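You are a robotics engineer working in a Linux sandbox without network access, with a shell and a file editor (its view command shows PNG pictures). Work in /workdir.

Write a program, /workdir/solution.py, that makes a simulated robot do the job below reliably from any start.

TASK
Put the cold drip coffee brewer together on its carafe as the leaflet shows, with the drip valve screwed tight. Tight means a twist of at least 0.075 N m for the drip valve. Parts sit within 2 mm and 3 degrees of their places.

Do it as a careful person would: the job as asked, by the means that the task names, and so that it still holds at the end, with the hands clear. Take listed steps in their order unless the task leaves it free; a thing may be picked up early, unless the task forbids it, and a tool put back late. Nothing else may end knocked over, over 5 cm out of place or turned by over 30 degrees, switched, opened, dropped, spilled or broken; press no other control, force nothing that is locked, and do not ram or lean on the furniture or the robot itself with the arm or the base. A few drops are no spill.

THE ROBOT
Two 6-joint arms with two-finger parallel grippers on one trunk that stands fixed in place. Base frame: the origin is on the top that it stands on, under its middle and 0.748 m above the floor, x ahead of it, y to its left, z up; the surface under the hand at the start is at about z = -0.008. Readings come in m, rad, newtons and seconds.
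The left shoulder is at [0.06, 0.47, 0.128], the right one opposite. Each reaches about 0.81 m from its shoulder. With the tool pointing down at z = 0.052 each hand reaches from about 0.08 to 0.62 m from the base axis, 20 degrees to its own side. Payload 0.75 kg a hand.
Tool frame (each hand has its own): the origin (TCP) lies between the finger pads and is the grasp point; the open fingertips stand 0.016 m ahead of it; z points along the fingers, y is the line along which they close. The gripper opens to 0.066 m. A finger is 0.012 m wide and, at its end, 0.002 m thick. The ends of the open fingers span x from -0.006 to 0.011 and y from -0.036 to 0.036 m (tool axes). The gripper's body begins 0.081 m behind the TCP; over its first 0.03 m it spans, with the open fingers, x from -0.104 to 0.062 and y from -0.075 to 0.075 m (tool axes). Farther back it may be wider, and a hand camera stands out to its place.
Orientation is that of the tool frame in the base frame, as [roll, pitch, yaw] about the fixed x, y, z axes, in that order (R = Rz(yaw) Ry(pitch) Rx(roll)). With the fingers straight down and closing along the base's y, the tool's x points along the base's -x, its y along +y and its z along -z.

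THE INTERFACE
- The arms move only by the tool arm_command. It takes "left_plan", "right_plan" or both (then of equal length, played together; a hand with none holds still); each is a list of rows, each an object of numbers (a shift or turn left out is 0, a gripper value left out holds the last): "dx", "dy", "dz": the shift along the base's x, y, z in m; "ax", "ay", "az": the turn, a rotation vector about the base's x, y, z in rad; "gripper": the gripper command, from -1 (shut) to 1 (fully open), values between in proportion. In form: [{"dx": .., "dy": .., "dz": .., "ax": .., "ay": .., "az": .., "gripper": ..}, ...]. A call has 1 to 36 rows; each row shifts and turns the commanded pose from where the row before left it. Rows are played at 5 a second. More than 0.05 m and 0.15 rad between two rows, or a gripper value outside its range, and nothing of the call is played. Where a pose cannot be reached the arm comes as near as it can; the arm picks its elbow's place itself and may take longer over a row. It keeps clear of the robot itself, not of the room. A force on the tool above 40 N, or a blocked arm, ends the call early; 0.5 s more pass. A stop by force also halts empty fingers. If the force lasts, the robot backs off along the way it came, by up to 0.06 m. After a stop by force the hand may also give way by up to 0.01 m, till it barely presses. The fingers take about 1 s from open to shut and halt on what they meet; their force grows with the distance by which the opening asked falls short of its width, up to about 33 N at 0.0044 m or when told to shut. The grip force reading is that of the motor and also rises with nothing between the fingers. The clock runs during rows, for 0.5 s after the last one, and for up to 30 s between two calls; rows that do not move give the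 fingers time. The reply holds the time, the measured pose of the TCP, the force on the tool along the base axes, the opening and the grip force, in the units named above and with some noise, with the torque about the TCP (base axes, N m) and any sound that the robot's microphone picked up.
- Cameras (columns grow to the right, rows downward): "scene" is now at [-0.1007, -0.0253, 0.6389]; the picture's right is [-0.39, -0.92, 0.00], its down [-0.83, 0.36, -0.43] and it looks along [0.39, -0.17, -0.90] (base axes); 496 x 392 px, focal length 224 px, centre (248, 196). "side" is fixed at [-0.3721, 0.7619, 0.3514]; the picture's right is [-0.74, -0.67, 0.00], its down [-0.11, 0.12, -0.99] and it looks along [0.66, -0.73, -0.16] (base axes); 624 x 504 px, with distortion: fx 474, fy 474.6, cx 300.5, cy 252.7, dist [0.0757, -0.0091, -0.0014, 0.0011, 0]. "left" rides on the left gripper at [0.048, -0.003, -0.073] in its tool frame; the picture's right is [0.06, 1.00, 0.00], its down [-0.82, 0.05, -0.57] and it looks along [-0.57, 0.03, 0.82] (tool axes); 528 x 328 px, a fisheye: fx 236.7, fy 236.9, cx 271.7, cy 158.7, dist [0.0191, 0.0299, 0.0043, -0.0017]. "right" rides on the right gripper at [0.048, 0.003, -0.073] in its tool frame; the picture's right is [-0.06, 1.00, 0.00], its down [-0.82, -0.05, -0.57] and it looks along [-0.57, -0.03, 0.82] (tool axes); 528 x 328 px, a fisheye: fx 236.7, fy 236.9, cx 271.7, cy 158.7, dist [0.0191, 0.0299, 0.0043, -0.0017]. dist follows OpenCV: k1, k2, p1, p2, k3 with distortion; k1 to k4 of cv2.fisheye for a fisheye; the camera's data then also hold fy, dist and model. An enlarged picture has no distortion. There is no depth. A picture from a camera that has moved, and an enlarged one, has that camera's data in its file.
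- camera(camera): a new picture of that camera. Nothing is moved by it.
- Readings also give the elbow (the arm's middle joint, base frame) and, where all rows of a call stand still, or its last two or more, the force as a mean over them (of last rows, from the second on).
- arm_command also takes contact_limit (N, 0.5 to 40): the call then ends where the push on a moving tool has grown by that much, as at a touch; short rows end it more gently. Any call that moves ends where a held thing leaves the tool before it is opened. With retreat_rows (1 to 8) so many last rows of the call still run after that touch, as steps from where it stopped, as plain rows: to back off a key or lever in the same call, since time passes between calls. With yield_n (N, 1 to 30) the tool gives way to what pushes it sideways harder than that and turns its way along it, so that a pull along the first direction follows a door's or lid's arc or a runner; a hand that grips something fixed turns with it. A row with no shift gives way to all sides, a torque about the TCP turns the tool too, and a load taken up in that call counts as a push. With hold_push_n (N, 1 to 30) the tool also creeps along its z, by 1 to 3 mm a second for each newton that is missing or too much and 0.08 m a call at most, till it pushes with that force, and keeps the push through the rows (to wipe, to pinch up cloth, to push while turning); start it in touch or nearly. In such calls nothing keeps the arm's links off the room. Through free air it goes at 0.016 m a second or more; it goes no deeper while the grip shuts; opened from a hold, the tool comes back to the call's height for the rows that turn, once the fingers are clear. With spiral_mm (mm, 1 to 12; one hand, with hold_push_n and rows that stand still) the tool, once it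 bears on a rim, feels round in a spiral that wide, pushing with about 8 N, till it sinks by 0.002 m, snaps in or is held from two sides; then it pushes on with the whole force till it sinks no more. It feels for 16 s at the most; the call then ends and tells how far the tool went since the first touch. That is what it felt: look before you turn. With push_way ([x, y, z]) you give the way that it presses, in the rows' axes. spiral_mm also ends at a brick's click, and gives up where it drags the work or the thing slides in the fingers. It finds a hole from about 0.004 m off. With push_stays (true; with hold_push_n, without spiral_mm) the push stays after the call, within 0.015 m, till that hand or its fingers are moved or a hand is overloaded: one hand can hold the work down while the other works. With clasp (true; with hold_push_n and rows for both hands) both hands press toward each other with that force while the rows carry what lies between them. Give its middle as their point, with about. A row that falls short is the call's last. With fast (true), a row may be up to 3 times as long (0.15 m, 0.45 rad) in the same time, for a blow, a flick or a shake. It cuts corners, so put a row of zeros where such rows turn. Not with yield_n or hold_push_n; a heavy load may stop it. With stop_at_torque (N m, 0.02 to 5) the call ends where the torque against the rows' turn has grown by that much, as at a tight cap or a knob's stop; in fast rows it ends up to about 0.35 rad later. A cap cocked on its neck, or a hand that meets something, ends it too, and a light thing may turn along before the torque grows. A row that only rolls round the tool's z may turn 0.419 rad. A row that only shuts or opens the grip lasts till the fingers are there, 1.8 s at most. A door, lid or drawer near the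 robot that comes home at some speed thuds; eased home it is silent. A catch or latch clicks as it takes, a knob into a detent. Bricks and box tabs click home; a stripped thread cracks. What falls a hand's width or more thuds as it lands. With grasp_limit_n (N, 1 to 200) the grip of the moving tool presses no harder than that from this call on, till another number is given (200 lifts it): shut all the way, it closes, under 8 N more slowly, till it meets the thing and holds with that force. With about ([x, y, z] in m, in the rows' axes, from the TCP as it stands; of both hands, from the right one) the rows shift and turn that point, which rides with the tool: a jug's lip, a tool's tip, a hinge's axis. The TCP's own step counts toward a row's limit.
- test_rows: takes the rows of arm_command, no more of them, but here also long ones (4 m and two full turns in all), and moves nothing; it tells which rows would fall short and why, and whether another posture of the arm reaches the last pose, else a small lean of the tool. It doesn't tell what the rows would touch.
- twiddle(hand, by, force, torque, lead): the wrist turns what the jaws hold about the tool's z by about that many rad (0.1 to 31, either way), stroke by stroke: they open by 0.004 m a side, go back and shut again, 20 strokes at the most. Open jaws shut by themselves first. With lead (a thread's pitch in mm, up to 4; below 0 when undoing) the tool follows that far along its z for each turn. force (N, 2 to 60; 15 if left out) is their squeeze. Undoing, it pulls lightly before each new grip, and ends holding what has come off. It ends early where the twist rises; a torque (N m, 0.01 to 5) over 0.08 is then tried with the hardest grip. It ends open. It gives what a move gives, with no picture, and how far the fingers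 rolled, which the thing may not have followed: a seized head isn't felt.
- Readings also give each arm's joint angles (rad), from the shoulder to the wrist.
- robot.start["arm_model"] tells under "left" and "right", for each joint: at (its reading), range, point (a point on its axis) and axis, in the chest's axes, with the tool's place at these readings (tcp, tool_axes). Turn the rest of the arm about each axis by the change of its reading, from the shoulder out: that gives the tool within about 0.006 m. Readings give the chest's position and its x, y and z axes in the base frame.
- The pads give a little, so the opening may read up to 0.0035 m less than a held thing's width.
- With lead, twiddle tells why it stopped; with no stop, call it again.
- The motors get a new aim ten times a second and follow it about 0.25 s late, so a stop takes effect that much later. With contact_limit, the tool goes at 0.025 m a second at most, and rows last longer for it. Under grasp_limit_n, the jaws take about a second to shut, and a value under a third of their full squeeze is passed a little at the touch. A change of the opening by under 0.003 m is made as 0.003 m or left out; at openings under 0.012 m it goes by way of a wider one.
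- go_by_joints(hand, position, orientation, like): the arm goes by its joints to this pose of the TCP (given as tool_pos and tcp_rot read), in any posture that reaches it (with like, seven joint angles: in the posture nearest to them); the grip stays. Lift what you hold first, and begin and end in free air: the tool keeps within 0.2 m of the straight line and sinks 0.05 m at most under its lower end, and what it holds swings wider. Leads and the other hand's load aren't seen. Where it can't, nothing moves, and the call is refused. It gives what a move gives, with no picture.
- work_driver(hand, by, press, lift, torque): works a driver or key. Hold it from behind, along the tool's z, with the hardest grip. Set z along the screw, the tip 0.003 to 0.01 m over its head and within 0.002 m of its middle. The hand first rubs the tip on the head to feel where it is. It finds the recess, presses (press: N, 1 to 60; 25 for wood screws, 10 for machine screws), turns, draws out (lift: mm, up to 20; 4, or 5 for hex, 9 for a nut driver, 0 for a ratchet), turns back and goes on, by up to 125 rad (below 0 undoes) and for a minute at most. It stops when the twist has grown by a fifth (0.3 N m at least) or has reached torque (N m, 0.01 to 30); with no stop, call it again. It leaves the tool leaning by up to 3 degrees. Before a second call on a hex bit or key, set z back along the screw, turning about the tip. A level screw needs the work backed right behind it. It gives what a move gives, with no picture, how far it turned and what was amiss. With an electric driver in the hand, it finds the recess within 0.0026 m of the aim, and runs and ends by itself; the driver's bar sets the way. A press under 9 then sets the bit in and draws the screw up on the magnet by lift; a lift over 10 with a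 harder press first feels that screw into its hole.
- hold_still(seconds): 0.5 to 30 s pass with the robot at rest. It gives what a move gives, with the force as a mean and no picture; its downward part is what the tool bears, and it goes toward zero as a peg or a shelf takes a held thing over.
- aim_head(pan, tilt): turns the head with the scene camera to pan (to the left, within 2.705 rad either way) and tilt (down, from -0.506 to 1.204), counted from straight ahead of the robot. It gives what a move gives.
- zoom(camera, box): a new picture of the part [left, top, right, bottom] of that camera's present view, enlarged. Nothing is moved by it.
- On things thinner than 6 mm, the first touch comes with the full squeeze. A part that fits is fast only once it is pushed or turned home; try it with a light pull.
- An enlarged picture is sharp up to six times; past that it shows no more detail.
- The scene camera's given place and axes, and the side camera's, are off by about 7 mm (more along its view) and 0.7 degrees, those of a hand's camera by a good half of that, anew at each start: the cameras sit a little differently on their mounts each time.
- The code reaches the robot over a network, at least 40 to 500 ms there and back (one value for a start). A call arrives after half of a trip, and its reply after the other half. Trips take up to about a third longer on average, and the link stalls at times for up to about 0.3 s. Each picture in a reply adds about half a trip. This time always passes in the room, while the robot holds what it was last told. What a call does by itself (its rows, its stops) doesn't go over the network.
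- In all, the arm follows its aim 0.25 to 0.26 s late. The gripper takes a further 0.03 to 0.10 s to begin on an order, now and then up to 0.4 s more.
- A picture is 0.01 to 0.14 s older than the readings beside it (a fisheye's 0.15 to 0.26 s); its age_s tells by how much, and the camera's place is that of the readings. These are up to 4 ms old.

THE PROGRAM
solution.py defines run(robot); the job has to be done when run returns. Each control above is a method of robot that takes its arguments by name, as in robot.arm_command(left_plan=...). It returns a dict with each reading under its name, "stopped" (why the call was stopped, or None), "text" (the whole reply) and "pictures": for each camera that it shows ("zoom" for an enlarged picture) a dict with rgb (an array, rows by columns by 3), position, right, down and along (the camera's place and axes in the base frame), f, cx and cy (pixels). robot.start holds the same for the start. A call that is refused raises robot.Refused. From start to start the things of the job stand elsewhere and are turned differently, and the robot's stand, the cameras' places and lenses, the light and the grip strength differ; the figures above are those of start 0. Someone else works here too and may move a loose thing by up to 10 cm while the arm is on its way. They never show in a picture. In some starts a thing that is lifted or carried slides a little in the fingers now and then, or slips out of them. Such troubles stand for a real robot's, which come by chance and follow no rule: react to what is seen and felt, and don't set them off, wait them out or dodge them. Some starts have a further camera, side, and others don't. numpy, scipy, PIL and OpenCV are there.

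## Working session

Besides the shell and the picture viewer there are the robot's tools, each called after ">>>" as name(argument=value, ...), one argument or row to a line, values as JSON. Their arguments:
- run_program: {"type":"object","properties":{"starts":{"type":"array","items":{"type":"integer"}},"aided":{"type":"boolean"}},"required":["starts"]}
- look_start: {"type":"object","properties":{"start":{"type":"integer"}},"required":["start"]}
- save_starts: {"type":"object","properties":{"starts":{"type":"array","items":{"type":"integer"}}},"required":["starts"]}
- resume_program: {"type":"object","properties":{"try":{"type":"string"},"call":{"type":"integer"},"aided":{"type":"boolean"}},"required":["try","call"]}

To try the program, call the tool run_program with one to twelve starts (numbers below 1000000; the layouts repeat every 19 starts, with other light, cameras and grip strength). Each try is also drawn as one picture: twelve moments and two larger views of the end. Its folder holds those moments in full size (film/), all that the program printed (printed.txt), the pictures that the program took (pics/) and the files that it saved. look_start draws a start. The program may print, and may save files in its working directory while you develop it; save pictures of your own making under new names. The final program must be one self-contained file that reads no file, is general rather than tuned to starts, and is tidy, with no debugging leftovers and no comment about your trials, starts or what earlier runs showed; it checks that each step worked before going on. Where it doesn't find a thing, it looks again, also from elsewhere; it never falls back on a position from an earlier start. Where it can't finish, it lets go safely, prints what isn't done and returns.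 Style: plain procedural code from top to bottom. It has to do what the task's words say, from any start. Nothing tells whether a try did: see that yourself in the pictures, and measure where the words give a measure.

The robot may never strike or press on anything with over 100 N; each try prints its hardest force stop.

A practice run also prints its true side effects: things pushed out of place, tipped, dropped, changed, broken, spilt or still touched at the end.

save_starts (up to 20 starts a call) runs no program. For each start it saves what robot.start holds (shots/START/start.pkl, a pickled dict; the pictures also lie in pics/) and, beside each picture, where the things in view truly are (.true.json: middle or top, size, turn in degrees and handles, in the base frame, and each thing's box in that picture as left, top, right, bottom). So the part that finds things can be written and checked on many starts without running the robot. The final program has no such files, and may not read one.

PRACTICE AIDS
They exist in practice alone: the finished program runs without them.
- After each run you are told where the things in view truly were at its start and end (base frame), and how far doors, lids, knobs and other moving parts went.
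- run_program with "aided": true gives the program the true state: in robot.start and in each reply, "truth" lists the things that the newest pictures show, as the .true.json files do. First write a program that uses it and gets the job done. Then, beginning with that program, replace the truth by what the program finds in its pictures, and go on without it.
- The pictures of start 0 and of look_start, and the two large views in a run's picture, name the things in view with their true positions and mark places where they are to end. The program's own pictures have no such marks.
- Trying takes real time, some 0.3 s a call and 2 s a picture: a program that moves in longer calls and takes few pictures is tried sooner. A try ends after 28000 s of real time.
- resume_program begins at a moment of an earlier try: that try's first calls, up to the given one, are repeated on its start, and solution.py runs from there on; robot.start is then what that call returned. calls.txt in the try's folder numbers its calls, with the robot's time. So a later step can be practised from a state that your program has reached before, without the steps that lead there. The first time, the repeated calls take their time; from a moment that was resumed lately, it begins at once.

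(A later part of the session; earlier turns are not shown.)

View /workdir/m0.png

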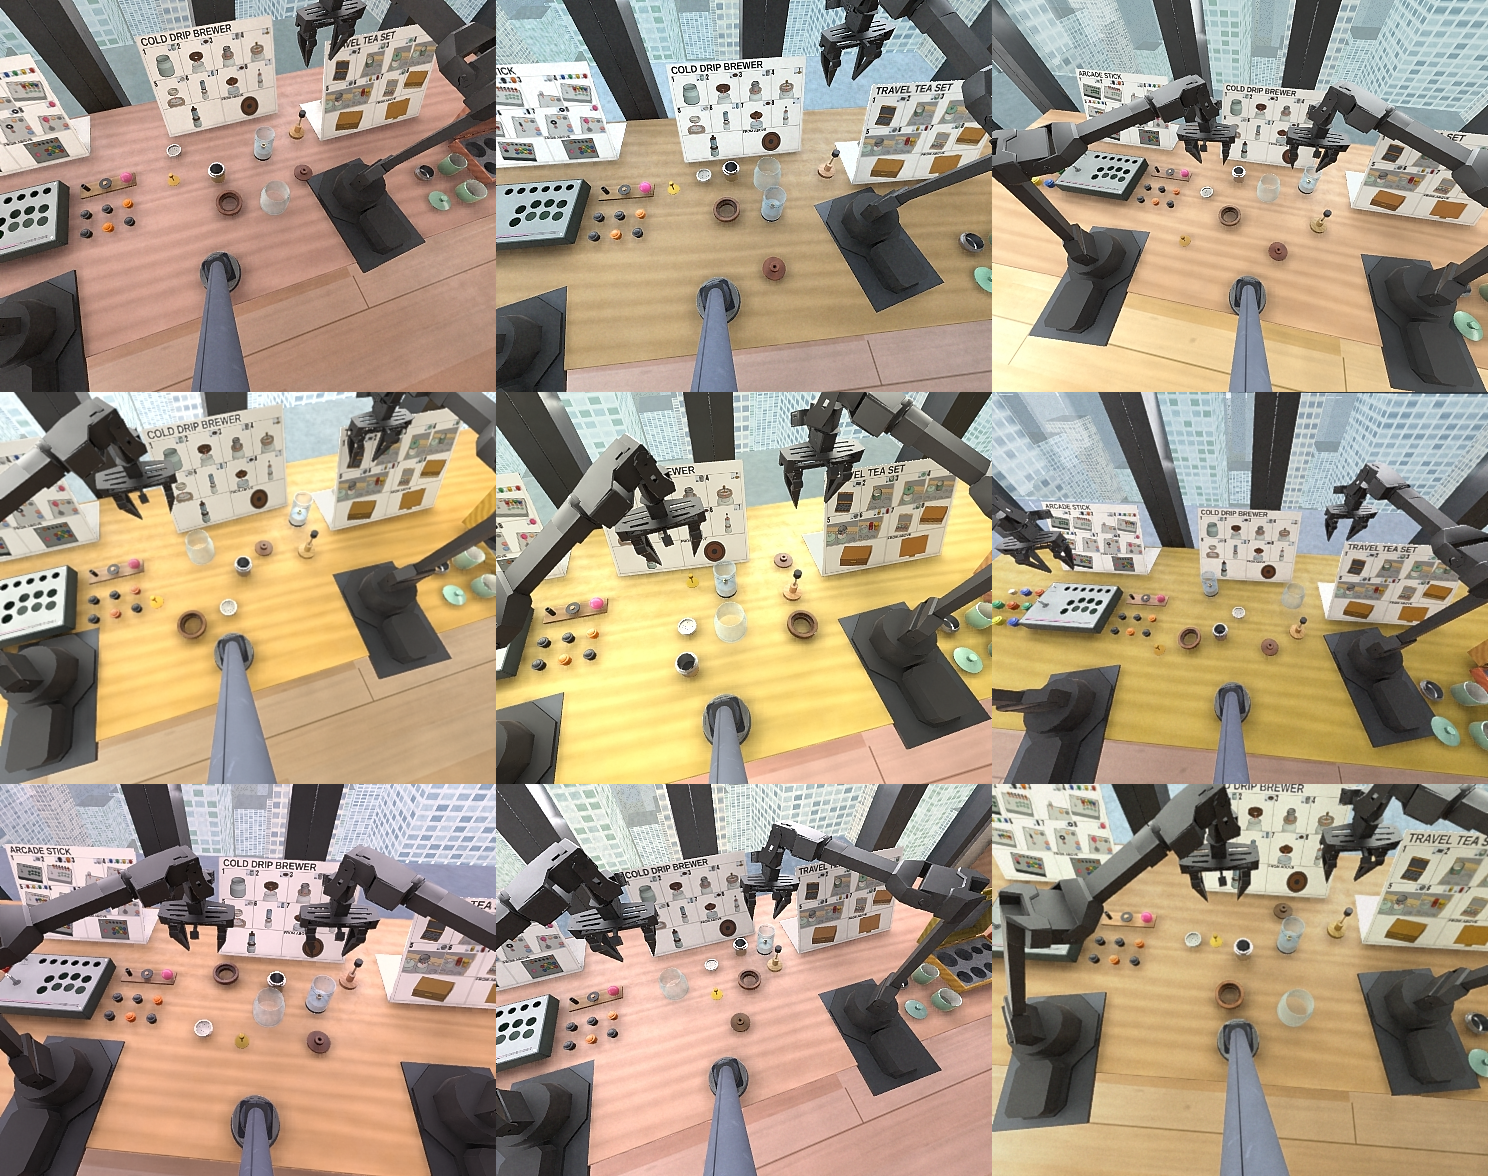

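```bash
cd /workdir && cat > solution.py <<'E'
import numpy as np, cv2, pickle
def run(robot):
    s=robot.start
    print(s.get('truth'))
    def z(cam,box,name):
        r=robot.zoom(camera=cam,box=[int(b) for b in box])
        p=r['pictures']['zoom']
        print(name,p['rgb'].shape,{k:v for k,v in p.items() if k!='rgb'}, r['time_s'] if 'time_s' in r else None)
        cv2.imwrite(name+'.png',p['rgb'][:,:,::-1])
        return r
    r=z('scene',[130,10,290,140],'leaf')
    print(r['text'])
    z('scene',[135,35,215,95],'leaf1')
    z('scene',[200,25,280,85],'leaf2')
    z('scene',[150,75,230,135],'leaf3')
    z('scene',[205,60,285,120],'leaf4')
    z('side',[200,195,360,305],'sleaf')
    z('side',[240,295,310,345],'s1')
    z('side',[315,290,400,350],'s2')
    z('side',[340,250,420,320],'s3')
    z('scene',[160,135,240,195],'c1')
    z('scene',[210,165,300,225],'c2')
    z('scene',[240,100,330,185],'c3')
E
```

```text
(no output)
```

>>> run_program(
  starts=[0],
  aided=true,
)

```text
start 0: the program ran to its end; ended at 7 s after 12 calls; force stops 0; side effects: none; picture: runs/002_start0/film.png
truly, at the start (base frame, m): glass carafe middle [0.133, -0.227, 0.034], turned -19.0 degrees; wooden collar middle [0.184, -0.097, 0.003], turned 153.0 degrees; grounds basket middle [0.292, -0.099, 0.018], turned 164.0 degrees; mesh filter middle [0.335, 0.04, 0.012], turned 157.0 degrees; drip spreader middle [0.444, 0.006, 0.0], turned -74.0 degrees; drip tank middle [0.319, -0.276, 0.045], turned -141.0 degrees; wooden tank lid middle [0.191, -0.365, 0.005], turned 86.0 degrees; drip valve middle [0.352, -0.43, 0.047], turned 57.0 degrees; arcade stick case middle [0.361, 0.508, 0.037], turned -96.0 degrees; valve stand middle [0.353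, -0.431, 0.014], turned -123.0 degrees; shaft sleeve middle [0.405, 0.297, 0.014], turned 84.0 degrees; arcade stick leaflet middle [0.663, 0.477, 0.125], turned -96.0 degrees; small black button middle [0.317, 0.312, 0.004], turned 84.0 degrees; small black button middle [0.256, 0.318, 0.004], turned 84.0 degrees; dust washer middle [0.399, 0.24, 0.013], turned 84.0 degrees; tea set leaflet middle [0.36, -0.713, 0.125], turned -96.0 degrees
truly, at the end (base frame, m): glass carafe middle [0.133, -0.227, 0.034], turned -19.0 degrees; wooden collar middle [0.184, -0.097, 0.003], turned 153.0 degrees; grounds basket middle [0.292, -0.099, 0.018], turned 164.0 degrees; mesh filter middle [0.335, 0.04, 0.012], turned 157.0 degrees; drip spreader middle [0.444, 0.006, 0.0], turned -74.0 degrees; drip tank middle [0.319, -0.276, 0.045], turned -141.0 degrees; wooden tank lid middle [0.191, -0.365, 0.005], turned 86.0 degrees; drip valve middle [0.352, -0.43, 0.047], turned 57.0 degrees; arcade stick case middle [0.361, 0.508, 0.037], turned -96.0 degrees; valve stand middle [0.353, -0.431, 0.014], turned -123.0 degrees; shaft sleeve middle [0.405, 0.297, 0.014], turned 84.0 degrees; arcade stick leaflet middle [0.663, 0.477, 0.125], turned -96.0 degrees; small black button middle [0.317, 0.312, 0.004], turned 84.0 degrees; small black button middle [0.256, 0.318, 0.004], turned 84.0 degrees; dust washer middle [0.399, 0.24, 0.013], turned 84.0 degrees; tea set leaflet middle [0.36, -0.713, 0.125], turned -96.0 degrees
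down': array([-0.8319,  0.3547, -0.4267]), 'along': array([ 0.3925, -0.1674, -0.9044]), 'f': 1392.1, 'cx': 297.6, 'cy': 1070.2, 'age_s': 0.021} None
leaf3 (392, 496, 3) {'position': array([-0.1007, -0.0253,  0.6389]), 'right': array([-0.3922, -0.9199,  0.    ]), 'down': array([-0.8319,  0.3547, -0.4267]), 'along': array([ 0.3925, -0.1674, -0.9044]), 'f': 1392.1, 'cx': 607.6, 'cy': 760.2, 'age_s': 0.035} None
leaf4 (392, 496, 3) {'position': array([-0.1007, -0.0253,  0.6389]), 'right': array([-0.3922, -0.9199,  0.    ]), 'down': array([-0.8319,  0.3547, -0.4267]), 'along': array([ 0.3925, -0.1674, -0.9044]), 'f': 1392.1, 'cx': 266.6, 'cy': 853.2, 'age_s': 0.047} None
sleaf (503, 624, 3) {'position': array([-0.3721,  0.7619,  0.3514]), 'right': array([-0.742 , -0.6704,  0.    ]), 'down': array([-0.1093,  0.121 , -0.9866]), 'along': array([ 0.6614, -0.7321, -0.163 ]), 'f': 1852.5, 'cx': 391.6, 'cy': 261.9, 'age_s': 0.039} None
s1 (503, 624, 3) {'position': array([-0.3721,  0.7619,  0.3514]), 'right': array([-0.742 , -0.6704,  0.    ]), 'down': array([-0.1093,  0.121 , -0.9866]), 'along': array([ 0.6614, -0.7321, -0.163 ]), 'f': 4227.2, 'cx': 539.1, 'cy': -347.1, 'age_s': 0.047} None
s2 (503, 624, 3) {'position': array([-0.3721,  0.7619,  0.3514]), 'right': array([-0.742 , -0.6704,  0.    ]), 'down': array([-0.1093,  0.121 , -0.9866]), 'along': array([ 0.6614, -0.7321, -0.163 ]), 'f': 3491.9, 'cx': -106.3, 'cy': -242.4, 'age_s': 0.039} None
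s3 (503, 624, 3) {'position': array([-0.3721,  0.7619,  0.3514]), 'right': array([-0.742 , -0.6704,  0.    ]), 'down': array([-0.1093,  0.121 , -0.9866]), 'along': array([ 0.6614, -0.7321, -0.163 ]), 'f': 3415.5, 'cx': -258.5, 'cy': 19.1, 'age_s': 0.018} None
c1 (392, 496, 3) {'position': array([-0.1007, -0.0253,  0.6389]), 'right': array([-0.3922, -0.9199,  0.    ]), 'down': array([-0.8319,  0.3547, -0.4267]), 'along': array([ 0.3925, -0.1674, -0.9044]), 'f': 1392.1, 'cx': 545.6, 'cy': 388.2, 'age_s': 0.046} None
c2 (392, 496, 3) {'position': array([-0.1007, -0.0253,  0.6389]), 'right': array([-0.3922, -0.9199,  0.    ]), 'down': array([-0.8319,  0.3547, -0.4267]), 'along': array([ 0.3925, -0.1674, -0.9044]), 'f': 1237.4, 'cx': 209.4, 'cy': 201.5, 'age_s': 0.021} None
c3 (392, 496, 3) {'position': array([-0.1007, -0.0253,  0.6389]), 'right': array([-0.3922, -0.9199,  0.    ]), 'down': array([-0.8319,  0.3547, -0.4267]), 'along': array([ 0.3925, -0.1674, -0.9044]), 'f': 1035.5, 'cx': 77.4, 'cy': 442.7, 'age_s': 0.033} None
```

```bash
cd /workdir && ls runs/002_start0 runs/002_start0/*/; head -c 4500 runs/002_start0/printed.txt | tail -c 1700; cd runs/002_start0; python3 -c "
import cv2,numpy as np
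r=cv2.imread
a=np.vstack([np.hstack([r('leaf1.png'),r('leaf2.png'),r('leaf.png')]),np.hstack([r('leaf3.png'),r('leaf4.png'),r('c1.png')]),np.hstack([r('c2.png'),r('c3.png'),r('c1.png')*0])])
cv2.imwrite('/workdir/m0.png',a)
a=np.vstack([np.hstack([r('sleaf.png'),r('s1.png')]),np.hstack([r('s2.png'),r('s3.png')])])
cv2.imwrite('/workdir/m1.png',a)
"
```

```text
runs/002_start0:
c1.png
c2.png
c3.png
calls.txt
film
film.png
leaf.png
leaf1.png
leaf2.png
leaf3.png
leaf4.png
pics
printed.txt
s1.png
s2.png
s3.png
sleaf.png
solution.py

runs/002_start0/film/:
00_0s.png
01_0s.png
02_0s.png
03_5s.png
04_5s.png
05_5s.png
06_5s.png
07_5s.png
08_5s.png
09_7s.png
10_7s.png
11_7s.png

runs/002_start0/pics/:
000_left.json
000_left.png
000_right.json
000_right.png
000_scene.json
000_scene.png
000_side.json
000_side.png
001_zoom.json
001_zoom.png
002_zoom.json
002_zoom.png
003_zoom.json
003_zoom.png
004_zoom.json
004_zoom.png
005_zoom.json
005_zoom.png
006_zoom.json
006_zoom.png
007_zoom.json
007_zoom.png
008_zoom.json
008_zoom.png
009_zoom.json
009_zoom.png
011_zoom.json
011_zoom.png
012_zoom.json
012_zoom.png
013_zoom.json
013_zoom.png
0.3547, -0.4267]), 'along': array([ 0.3925, -0.1673, -0.9044]), 'f': 1392.1, 'cx': 700.6, 'cy': 1008.2, 'age_s': 0.032} None
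leaf2 (392, 496, 3) {'position': array([-0.1007, -0.0253,  0.6389]), 'right': array([-0.3922, -0.9199,  0.    ]), 'down': array([-0.8319,  0.3547, -0.4267]), 'along': array([ 0.3925, -0.1674, -0.9044]), 'f': 1392.1, 'cx': 297.6, 'cy': 1070.2, 'age_s': 0.021} None
leaf3 (392, 496, 3) {'position': array([-0.1007, -0.0253,  0.6389]), 'right': array([-0.3922, -0.9199,  0.    ]), 'down': array([-0.8319,  0.3547, -0.4267]), 'along': array([ 0.3925, -0.1674, -0.9044]), 'f': 1392.1, 'cx': 607.6, 'cy': 760.2, 'age_s': 0.035} None
leaf4 (392, 496, 3) {'position': array([-0.1007, -0.0253,  0.6389]), 'right': array([-0.3922, -0.9199,  0.    ]), 'down': array([-0.8319,  0.3547, -0.4267]), 'along': array([ 0.3925, -0.1674, -0.9044]), 'f': 1392.1, 'cx': 266.6, 'cy': 853.2, 'age_s': 0.047} None
sleaf (503, 624, 3) {'position': array([-0.3721,  0.7619,  0.3514]), 'right': array([-0.742 , -0.6704,  0.    ]), 'down': array([-0.1093,  0.121 , -0.9866]), 'along': array([ 0.6614, -0.7321, -0.163 ]), 'f': 1852.5, 'cx': 391.6, 'cy': 261.9, 'age_s': 0.039} None
s1 (503, 624, 3) {'position': array([-0.3721,  0.7619,  0.3514]), 'right': array([-0.742 , -0.6704,  0.    ]), 'down': array([-0.1093,  0.121 , -0.9866]), 'along': array([ 0.6614, -0.7321, -0.163 ]), 'f': 4227.2, 'cx': 539.1, 'cy': -347.1, 'age_s': 0.047} None
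s2 (503, 624, 3) {'position': array([-0.3721,  0.7619,  0.3514]), 'right': array([-0.742 , -0.6704,  0.    ]), 'down': array([-0.1093,  0.121 , -0.9866]), 'along': array([ 0.6614, -0.7321, -0.163 ]), 'f': 3491.9, 'cx': -106.3, 'cy': -242.4, 'age_s': 0.039} None
```

View /workdir/m0.png

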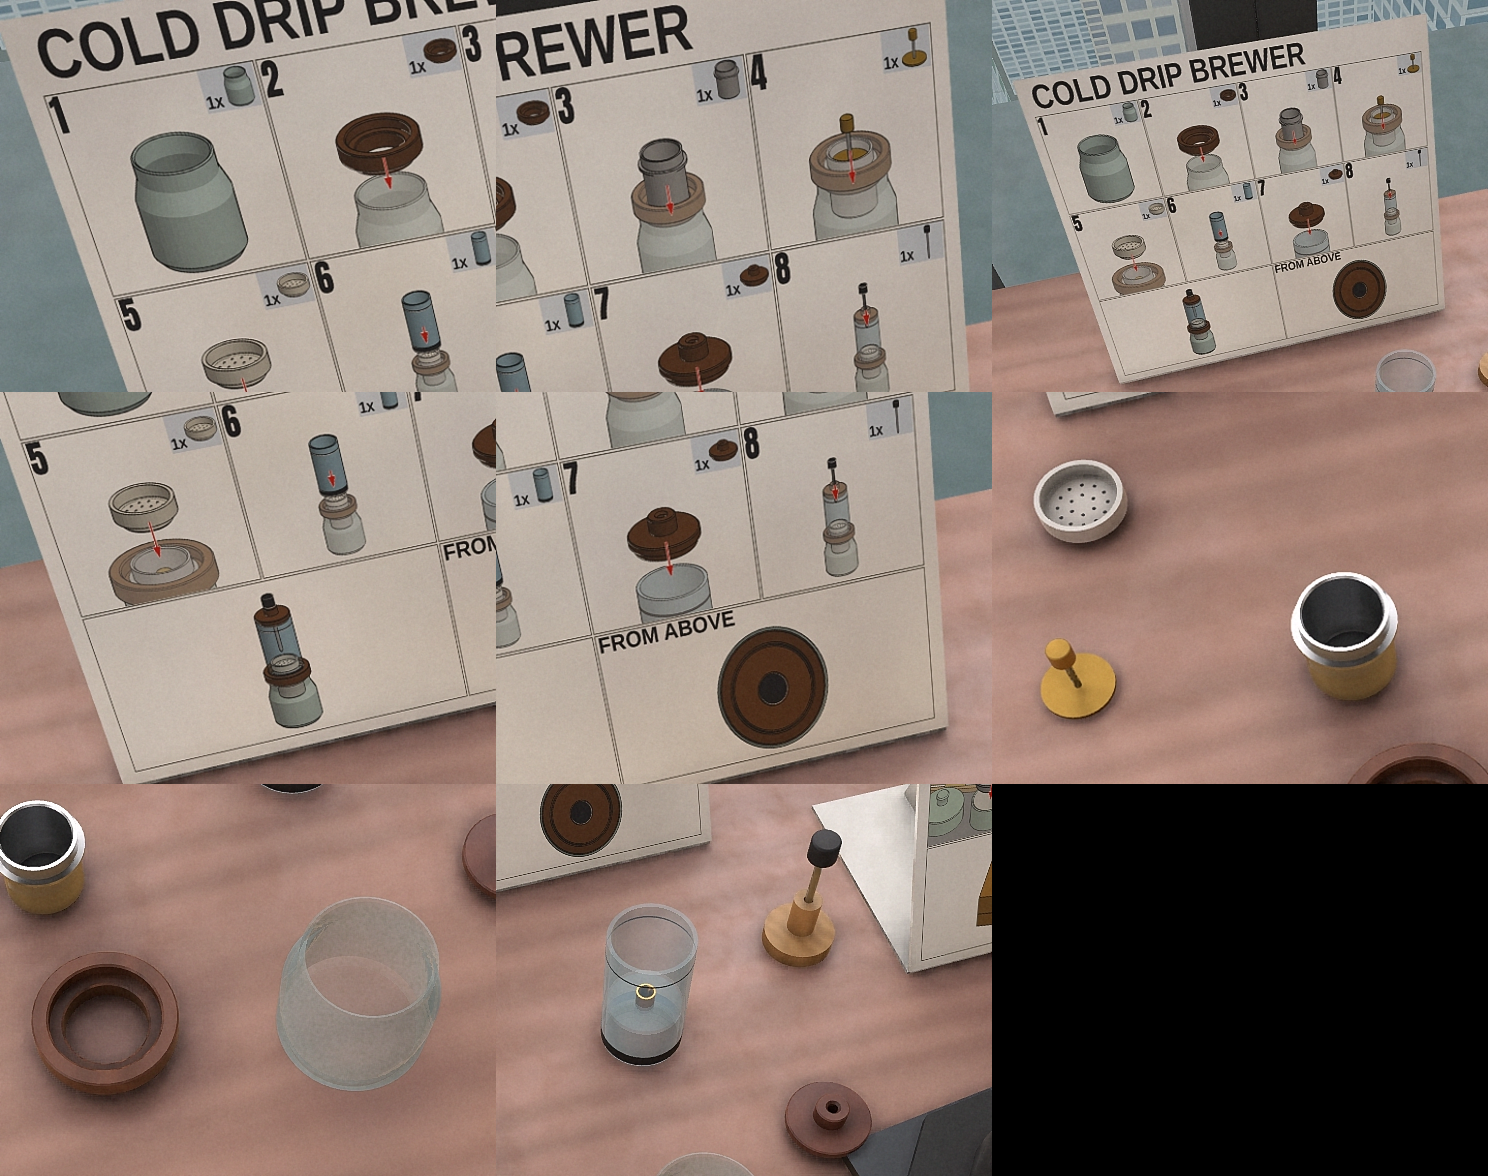

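View /workdir/m1.png

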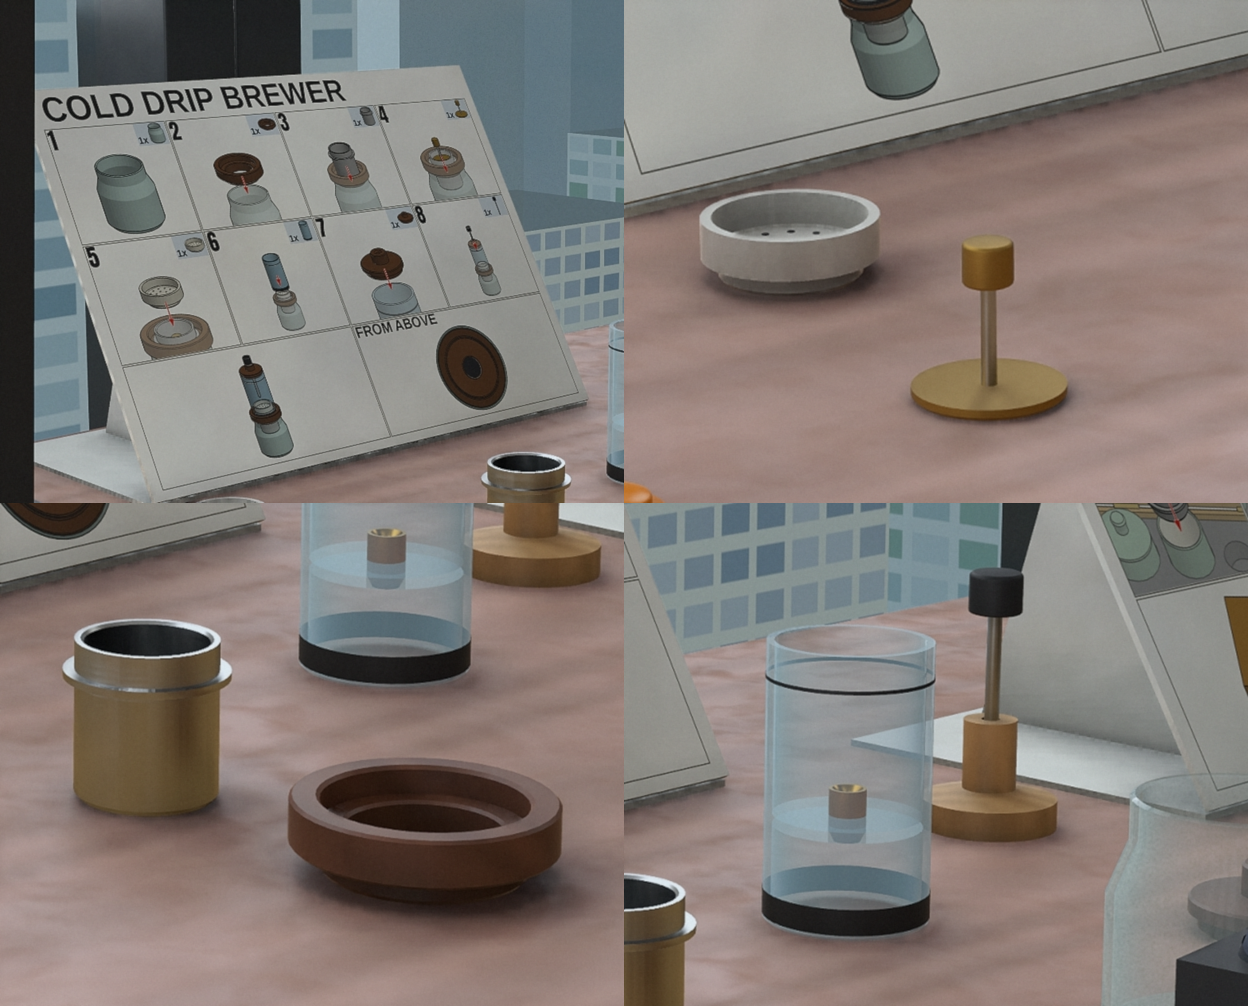

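View /workdir/runs/002_start0/film.png

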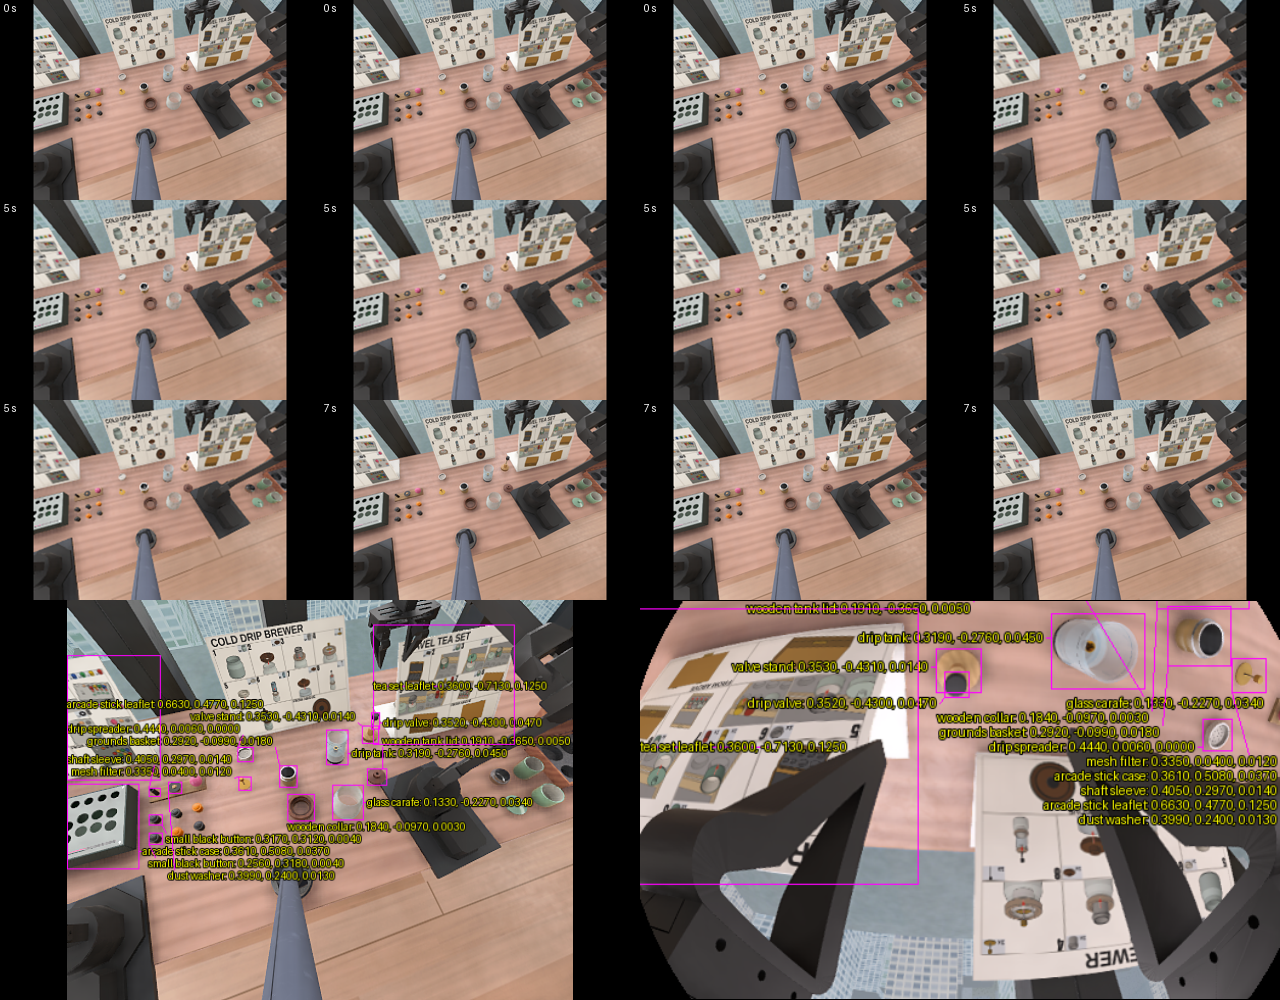

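```bash
cd /workdir && cat > show.py <<'E'
import json,pickle,glob,numpy as np
N=['glass carafe','wooden collar','grounds basket','mesh filter','drip spreader','drip tank','wooden tank lid','drip valve']
for s in range(19):
    T={}
    for f in glob.glob(f'shots/{s}/pics/*.true.json'):
        for t in json.load(open(f))['things']:
            T[t['name']]=t
    d=pickle.load(open(f'shots/{s}/start.pkl','rb'))
    o=''
    for n in N:
        if n not in T: o+=' ???';continue
        c=np.array(T[n]['centre'][:2]); o+=' %s(%d,%d|R%d L%d)'%(n.split()[-1][:3],c[0]*100,c[1]*100,100*np.linalg.norm(c-[.06,-.47]),100*np.linalg.norm(c-[.06,.47]))
    print(s,o,'side' in d['pictures'], d['pictures']['scene']['f'],d['pictures']['scene']['rgb'].shape[:2],d['pictures']['left']['f'],d['pictures']['left']['rgb'].shape[:2])
E
python3 show.py; pip list 2>/dev/null | head -80; free -g
```

```text
0  car(13,-22|R25 L70) col(18,-9|R39 L58) bas(29,-9|R43 L61) fil(33,4|R57 L51) spr(44,0|R61 L60) tan(31,-27|R32 L78) lid(19,-36|R16 L84) val(35,-43|R29 L94) True 224.5 (392, 496) 236.7 (328, 528)
1  car(30,-25|R32 L76) col(23,-9|R41 L59) bas(36,-15|R43 L69) fil(37,4|R60 L52) spr(38,-6|R52 L62) tan(18,-22|R27 L70) lid(2,-16|R30 L63) val(27,-46|R21 L95) True 231.1 (392, 496) 236.7 (328, 528)
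2  car(37,-4|R52 L60) col(25,8|R59 L42) bas(44,7|R66 L55) fil(14,23|R70 L25) spr(35,19|R72 L40) tan(42,-20|R45 L76) lid(14,-8|R39 L56) val(25,-23|R30 L72) True 193.8 (392, 496) 236.7 (328, 528)
3  car(34,3|R57 L51) col(10,9|R57 L37) bas(25,-8|R42 L58) fil(20,19|R68 L31) spr(13,-1|R46 L48) tan(40,-32|R37 L86) lid(31,-17|R39 L69) val(26,-31|R26 L80) True 222.1 (392, 496) 236.7 (328, 528)
4  car(22,-6|R43 L55) col(17,-25|R24 L73) bas(14,6|R53 L41) fil(40,1|R59 L57) spr(25,5|R55 L46) tan(35,-8|R48 L62) lid(40,-28|R39 L83) val(28,-27|R29 L77) True 257.5 (392, 496) 236.7 (328, 528)
5  car(33,-29|R32 L80) col(22,12|R62 L37) bas(22,1|R51 L48) fil(20,23|R72 L27) spr(30,-6|R47 L58) tan(43,4|R63 L57) lid(15,-15|R33 L62) val(19,-26|R24 L74) True 188.4 (392, 496) 236.7 (328, 528)
6  car(28,-2|R50 L53) col(41,11|R68 L49) bas(37,-4|R53 L59) fil(19,4|R53 L44) spr(21,15|R64 L35) tan(32,-16|R40 L68) lid(20,-15|R34 L64) val(41,-26|R40 L81) True 257.2 (392, 496) 236.7 (328, 528)
7  car(32,9|R62 L45) col(28,-15|R38 L66) bas(42,-16|R47 L73) fil(26,-3|R48 L54) spr(39,-4|R54 L60) tan(41,-25|R41 L80) lid(14,-7|R40 L55) val(32,-26|R33 L78) True 216.5 (392, 496) 236.7 (328, 528)
8  car(7,-15|R31 L62) col(12,1|R48 L46) bas(26,-3|R47 L54) fil(31,4|R57 L49) spr(31,11|R63 L43) tan(28,-17|R37 L67) lid(40,-17|R45 L73) val(31,-33|R29 L84) True 243.3 (392, 496) 236.7 (328, 528)
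9  car(19,-10|R38 L59) col(16,-24|R24 L72) bas(30,2|R55 L50) fil(38,-10|R49 L65) spr(43,13|R70 L50) tan(35,-23|R38 L76) lid(39,-1|R56 L59) val(37,-35|R33 L88) True 229.9 (392, 496) 236.7 (328, 528)
10  car(40,-1|R57 L59) col(31,16|R68 L39) bas(25,-9|R42 L59) fil(42,10|R67 L51) spr(26,2|R53 L48) tan(35,-12|R45 L66) lid(15,-14|R33 L62) val(18,-29|R21 L77) True 242.4 (392, 496) 236.7 (328, 528)
11  car(15,5|R53 L42) col(36,-8|R48 L63) bas(35,2|R57 L53) fil(37,15|R69 L44) spr(16,18|R65 L30) tan(20,-6|R42 L55) lid(33,-20|R38 L72) val(20,-30|R21 L78) True 236.8 (392, 496) 236.7 (328, 528)
12  car(11,-25|R22 L72) col(20,0|R48 L49) bas(39,-3|R54 L60) fil(19,10|R58 L39) spr(42,-12|R50 L70) tan(33,-25|R34 L77) lid(28,-13|R40 L65) val(26,-37|R22 L86) True 252.7 (392, 496) 236.7 (328, 528)
13  car(38,-10|R48 L66) col(24,-16|R35 L66) bas(28,-1|R50 L53) fil(23,7|R57 L43) spr(18,-1|R47 L49) tan(37,-33|R34 L86) lid(12,-10|R36 L58) val(15,-30|R18 L78) True 255.4 (392, 496) 236.7 (328, 528)
14  car(27,-21|R33 L71) col(17,14|R62 L34) bas(30,-7|R46 L59) fil(44,4|R64 L57) spr(17,-11|R37 L59) tan(19,0|R49 L48) lid(39,-22|R41 L76) val(16,-38|R13 L85) True 214.6 (392, 496) 236.7 (328, 528)
15  car(20,-10|R39 L59) col(25,2|R53 L48) bas(33,-7|R47 L61) fil(25,20|R70 L32) spr(42,15|R71 L48) tan(41,-17|R46 L73) lid(43,1|R60 L58) val(23,-28|R25 L77) True 199.3 (392, 496) 236.7 (328, 528)
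16  car(37,-10|R48 L65) col(32,7|R60 L47) bas(43,13|R70 L50) fil(46,4|R65 L58) spr(21,8|R57 L41) tan(21,-16|R34 L65) lid(14,-3|R44 L51) val(32,-28|R32 L79) True 223.6 (392, 496) 236.7 (328, 528)
17  car(27,0|R52 L51) col(15,16|R63 L32) bas(37,12|R66 L46) fil(47,14|R74 L53) spr(41,0|R58 L59) tan(27,-19|R34 L69) lid(39,-10|R50 L66) val(37,-21|R40 L75) True 220.1 (392, 496) 236.7 (328, 528)
18  car(21,-21|R29 L70) col(13,10|R57 L37) bas(17,0|R47 L49) fil(35,4|R59 L52) spr(26,8|R59 L43) tan(35,-8|R48 L62) lid(44,-24|R44 L81) val(35,-21|R38 L74) True 197.5 (392, 496) 236.7 (328, 528)
               total        used        free      shared  buff/cache   available
Mem:               3           0           3           0           0           3
Swap:              0           0           0
```

```bash
mkdir -p /workdir/dev && cd /workdir && cat > dev/x0.py <<'E'
import numpy as np, cv2, pickle, time
from scipy.spatial.transform import Rotation as Rot
LOG=[]
class Rec:
    def __init__(s,r): s.r=r; s.start=r.start; s.Refused=r.Refused; LOG.append(('start',{},r.start,''));s.tag=''
    def __getattr__(s,n):
        f=getattr(s.r,n)
        def g(**k):
            t=time.time(); o=f(**k); o['real']=time.time()-t; LOG.append((n,k,o,s.tag)); return o
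        return g
def Rof(r,h): return Rot.from_euler('xyz',r[h+'_tcp_rot']).as_matrix()
def down(yaw,lean=0.):
    return (Rot.from_euler('z',yaw)*Rot.from_euler('y',np.pi-lean)).as_matrix()
SH={'left':np.array([.06,.47,.128]),'right':np.array([.06,-.47,.128])}
CMD={}
def go(robot,h,p,R,grip=None,wait=2,step=.04,**k):
    p0,R0=CMD[h]; d=np.array(p)-p0; w=Rot.from_matrix(R@R0.T).as_rotvec()
    n=int(max(1,np.ceil(np.linalg.norm(d)/step),np.ceil(np.linalg.norm(w)/.14)))
    row=dict(zip(['dx','dy','dz','ax','ay','az'],map(float,np.r_[d,w]/n)))
    if grip is not None: row['gripper']=grip
    r=robot.arm_command(**{h+'_plan':[row]*n+[{'dx':0.}]*wait},**k)
    CMD[h]=(np.array(p,float),R)
    print(h,'cmd',np.round(p,4),'err',np.round((np.array(r[h+'_tool_pos'])-p)*1000,1),np.round(np.degrees(Rot.from_matrix(Rof(r,h)@R.T).as_rotvec()),1),'F',r[h+'_wrist_force'],r[h+'_wrist_torque'],'gap',r[h+'_finger_gap'],r['stopped'],r['time_s'])
    return r
def az(h,p): return np.arctan2(p[1]-SH[h][1],p[0]-SH[h][0])
E
cat dev/x0.py - > solution.py <<'E'
def run(robot):
    robot=Rec(robot)
    try: main(robot)
    finally: pickle.dump(LOG,open('log.pkl','wb'))
def main(robot):
    s=robot.start
    for h in SH: CMD[h]=(np.array(s[h+'_tool_pos']),Rof(s,h))
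    T={t['name']:t for t in (s['truth']['things'] if isinstance(s['truth'],dict) else s['truth'])}
    h='right'
    r=go(robot,h,[.25,-.2,.25],down(az(h,[.25,-.2])))
    print(r['text'],list(r['pictures']),r['real'],list(r))
    r=robot.camera(camera='side'); print(r['text'],r['real'],list(r))
    for i in range(2): go(robot,h,CMD[h][0],CMD[h][1])
    for ax in range(3):
      for sg in (1,-1):
        for i in range(5):
            p=CMD[h][0].copy(); p[ax]+=sg*.002
            go(robot,h,p,CMD[h][1],wait=0)
    for n in ['glass carafe','wooden collar','grounds basket','drip tank','wooden tank lid','drip valve']:
        t=T[n]; c=np.array(t['centre']); c[2]=t['foot_top_z'][1]+.04
        R=down(az(h,c))
        go(robot,h,[c[0],c[1],.2],R,wait=0)
        go(robot,h,c,R)
        robot.tag=n
        r=robot.camera(camera=h)
        r=robot.zoom(camera=h,box=[150,0,390,150]); print(r['real'],r['text'])
        robot.tag=''
        go(robot,h,[c[0],c[1],.2],R,wait=0)
E
```

```text
(no output)
```

>>> run_program(
  starts=[0],
  aided=true,
)

```text
start 0: the program ran to its end; ended at 79 s after 64 calls; force stops 0; side effects: none; picture: runs/003_start0/film.png
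truly, at the start (base frame, m): glass carafe middle [0.133, -0.227, 0.034], turned -19.0 degrees; wooden collar middle [0.184, -0.097, 0.003], turned 153.0 degrees; grounds basket middle [0.292, -0.099, 0.018], turned 164.0 degrees; mesh filter middle [0.335, 0.04, 0.012], turned 157.0 degrees; drip spreader middle [0.444, 0.006, 0.0], turned -74.0 degrees; drip tank middle [0.319, -0.276, 0.045], turned -141.0 degrees; wooden tank lid middle [0.191, -0.365, 0.005], turned 86.0 degrees; drip valve middle [0.352, -0.43, 0.047], turned 57.0 degrees; arcade stick case middle [0.361, 0.508, 0.037], turned -96.0 degrees; valve stand middle [0.353, -0.431, 0.014], turned -123.0 degrees; shaft sleeve middle [0.405, 0.297, 0.014], turned 84.0 degrees; arcade stick leaflet middle [0.663, 0.477, 0.125], turned -96.0 degrees; small black button middle [0.317, 0.312, 0.004], turned 84.0 degrees; small black button middle [0.256, 0.318, 0.004], turned 84.0 degrees; dust washer middle [0.399, 0.24, 0.013], turned 84.0 degrees; tea set leaflet middle [0.36, -0.713, 0.125], turned -96.0 degrees
truly, at the end (base frame, m): glass carafe middle [0.133, -0.227, 0.034], turned -19.0 degrees; wooden collar middle [0.184, -0.097, 0.003], turned 153.0 degrees; grounds basket middle [0.292, -0.099, 0.018], turned 164.0 degrees; mesh filter middle [0.335, 0.04, 0.012], turned 157.0 degrees; drip spreader middle [0.444, 0.006, 0.0], turned -74.0 degrees; drip tank middle [0.319, -0.276, 0.045], turned -141.0 degrees; wooden tank lid middle [0.191, -0.365, 0.005], turned 86.0 degrees; drip valve middle [0.352, -0.43, 0.047], turned 57.0 degrees; valve stand middle [0.353, -0.431, 0.014], turned -123.0 degrees; arcade stick case middle [0.361, 0.508, 0.037], turned -96.0 degrees; tea set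 leaflet middle [0.36, -0.713, 0.125], turned -96.0 degrees; shaft sleeve middle [0.405, 0.297, 0.014], turned 84.0 degrees; brewer leaflet middle [0.59, -0.215, 0.125], turned -96.0 degrees; arcade stick leaflet middle [0.663, 0.477, 0.125], turned -96.0 degrees; small black button middle [0.317, 0.312, 0.004], turned 84.0 degrees; small black button middle [0.256, 0.318, 0.004], turned 84.0 degrees
.0659 None 43.9
1.0316801071166992 1.73 times; it has an f, cx and cy of its own
right cmd [ 0.133 -0.227  0.2  ] err [-0.7 -0.5 -5.9] [-1.1  0.4 -0.2] F [-0.2, 1.5, -6.6] [0.23, 0.02, 0.01] gap 0.0659 None 46.6
right cmd [ 0.184 -0.097  0.2  ] err [-2.1 -2.5 -0.6] [0.1 0.1 0.2] F [-3.8, -10.5, -5.9] [0.22, -0.02, 0.01] gap 0.0659 None 48.3
right cmd [ 0.184 -0.097  0.055] err [-0.6  0.8  1.8] [ 0.5 -0.1 -0. ] F [0.0, 1.2, 5.7] [-0.29, 0.11, 0.01] gap 0.0659 None 50.4
0.8839662075042725 1.73 times; it has an f, cx and cy of its own
right cmd [ 0.184 -0.097  0.2  ] err [ -0.5   0.6 -15. ] [-1.5  0.6 -0. ] F [-0.3, 1.8, -5.7] [0.18, -0.03, 0.02] gap 0.0659 None 53.3
right cmd [ 0.292 -0.099  0.2  ] err [-2.6 -1.4 -2.1] [-0.1  0.2  0.4] F [-7.4, -12.4, -6.0] [0.2, -0.13, -0.02] gap 0.0659 None 54.8
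right cmd [ 0.292 -0.099  0.084] err [-0.4 -0.5  1.8] [0.1 0.  0.3] F [0.8, 1.6, 5.4] [-0.28, 0.12, -0.02] gap 0.0659 None 56.6
0.9124131202697754 1.73 times; it has an f, cx and cy of its own
right cmd [ 0.292 -0.099  0.2  ] err [  0.5   1.  -17.5] [-1.7  1.2  0.1] F [1.3, 0.2, -5.7] [0.13, -0.12, 0.05] gap 0.0659 None 59.4
right cmd [ 0.319 -0.276  0.2  ] err [ 1.2  2.8 -4.3] [-0.5  0.7  0.3] F [9.7, 8.3, 3.8] [-0.03, 0.24, -0.05] gap 0.0659 None 61.4
right cmd [ 0.319 -0.276  0.138] err [-0.7  0.6  4.7] [ 0.2 -0.5  0.3] F [0.0, 0.0, 5.6] [-0.12, 0.3, -0.02] gap 0.0659 None 63.1
0.9090800285339355 1.73 times; it has an f, cx and cy of its own
right cmd [ 0.319 -0.276  0.2  ] err [-0.7  0.2 -9.5] [-0.9  1.1  0.2] F [0.6, 0.9, -6.5] [0.2, -0.13, -0.01] gap 0.0659 None 65.6
right cmd [ 0.191 -0.365  0.2  ] err [2.8 3.2 2.7] [ 0.1 -0.1 -0. ] F [7.5, 3.6, 4.0] [0.2, -0.15, 0.04] gap 0.0659 None 67.3
right cmd [ 0.191 -0.365  0.058] err [-1.2  1.3  5.4] [ 0.5 -0.5 -0.1] F [0.7, 0.0, 7.2] [-0.12, 0.27, -0.01] gap 0.0659 None 69.4
0.8843798637390137 1.73 times; it has an f, cx and cy of its own
right cmd [ 0.191 -0.365  0.2  ] err [-1.4  1.2 -3.2] [-0.4  0.6 -0.1] F [2.2, 1.6, -5.0] [0.15, -0.09, 0.01] gap 0.0659 None 72.4
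right cmd [ 0.352 -0.43   0.2  ] err [-5.8  1.8 -0.7] [0.  0.  0.6] F [-8.7, -1.4, -3.7] [0.06, 0.32, 0.03] gap 0.0659 None 74.3
right cmd [ 0.352 -0.43   0.139] err [-2.1  1.3  4. ] [ 0.1 -0.5  0.3] F [0.1, 0.4, 5.8] [-0.08, 0.32, 0.03] gap 0.0659 None 76.0
0.8365089893341064 1.73 times; it has an f, cx and cy of its own
right cmd [ 0.352 -0.43   0.2  ] err [-0.7  1.2 -8.9] [-0.1  1.3  0.2] F [0.9, 0.8, -6.9] [0.01, -0.18, -0.01] gap 0.0659 None 78.4
```

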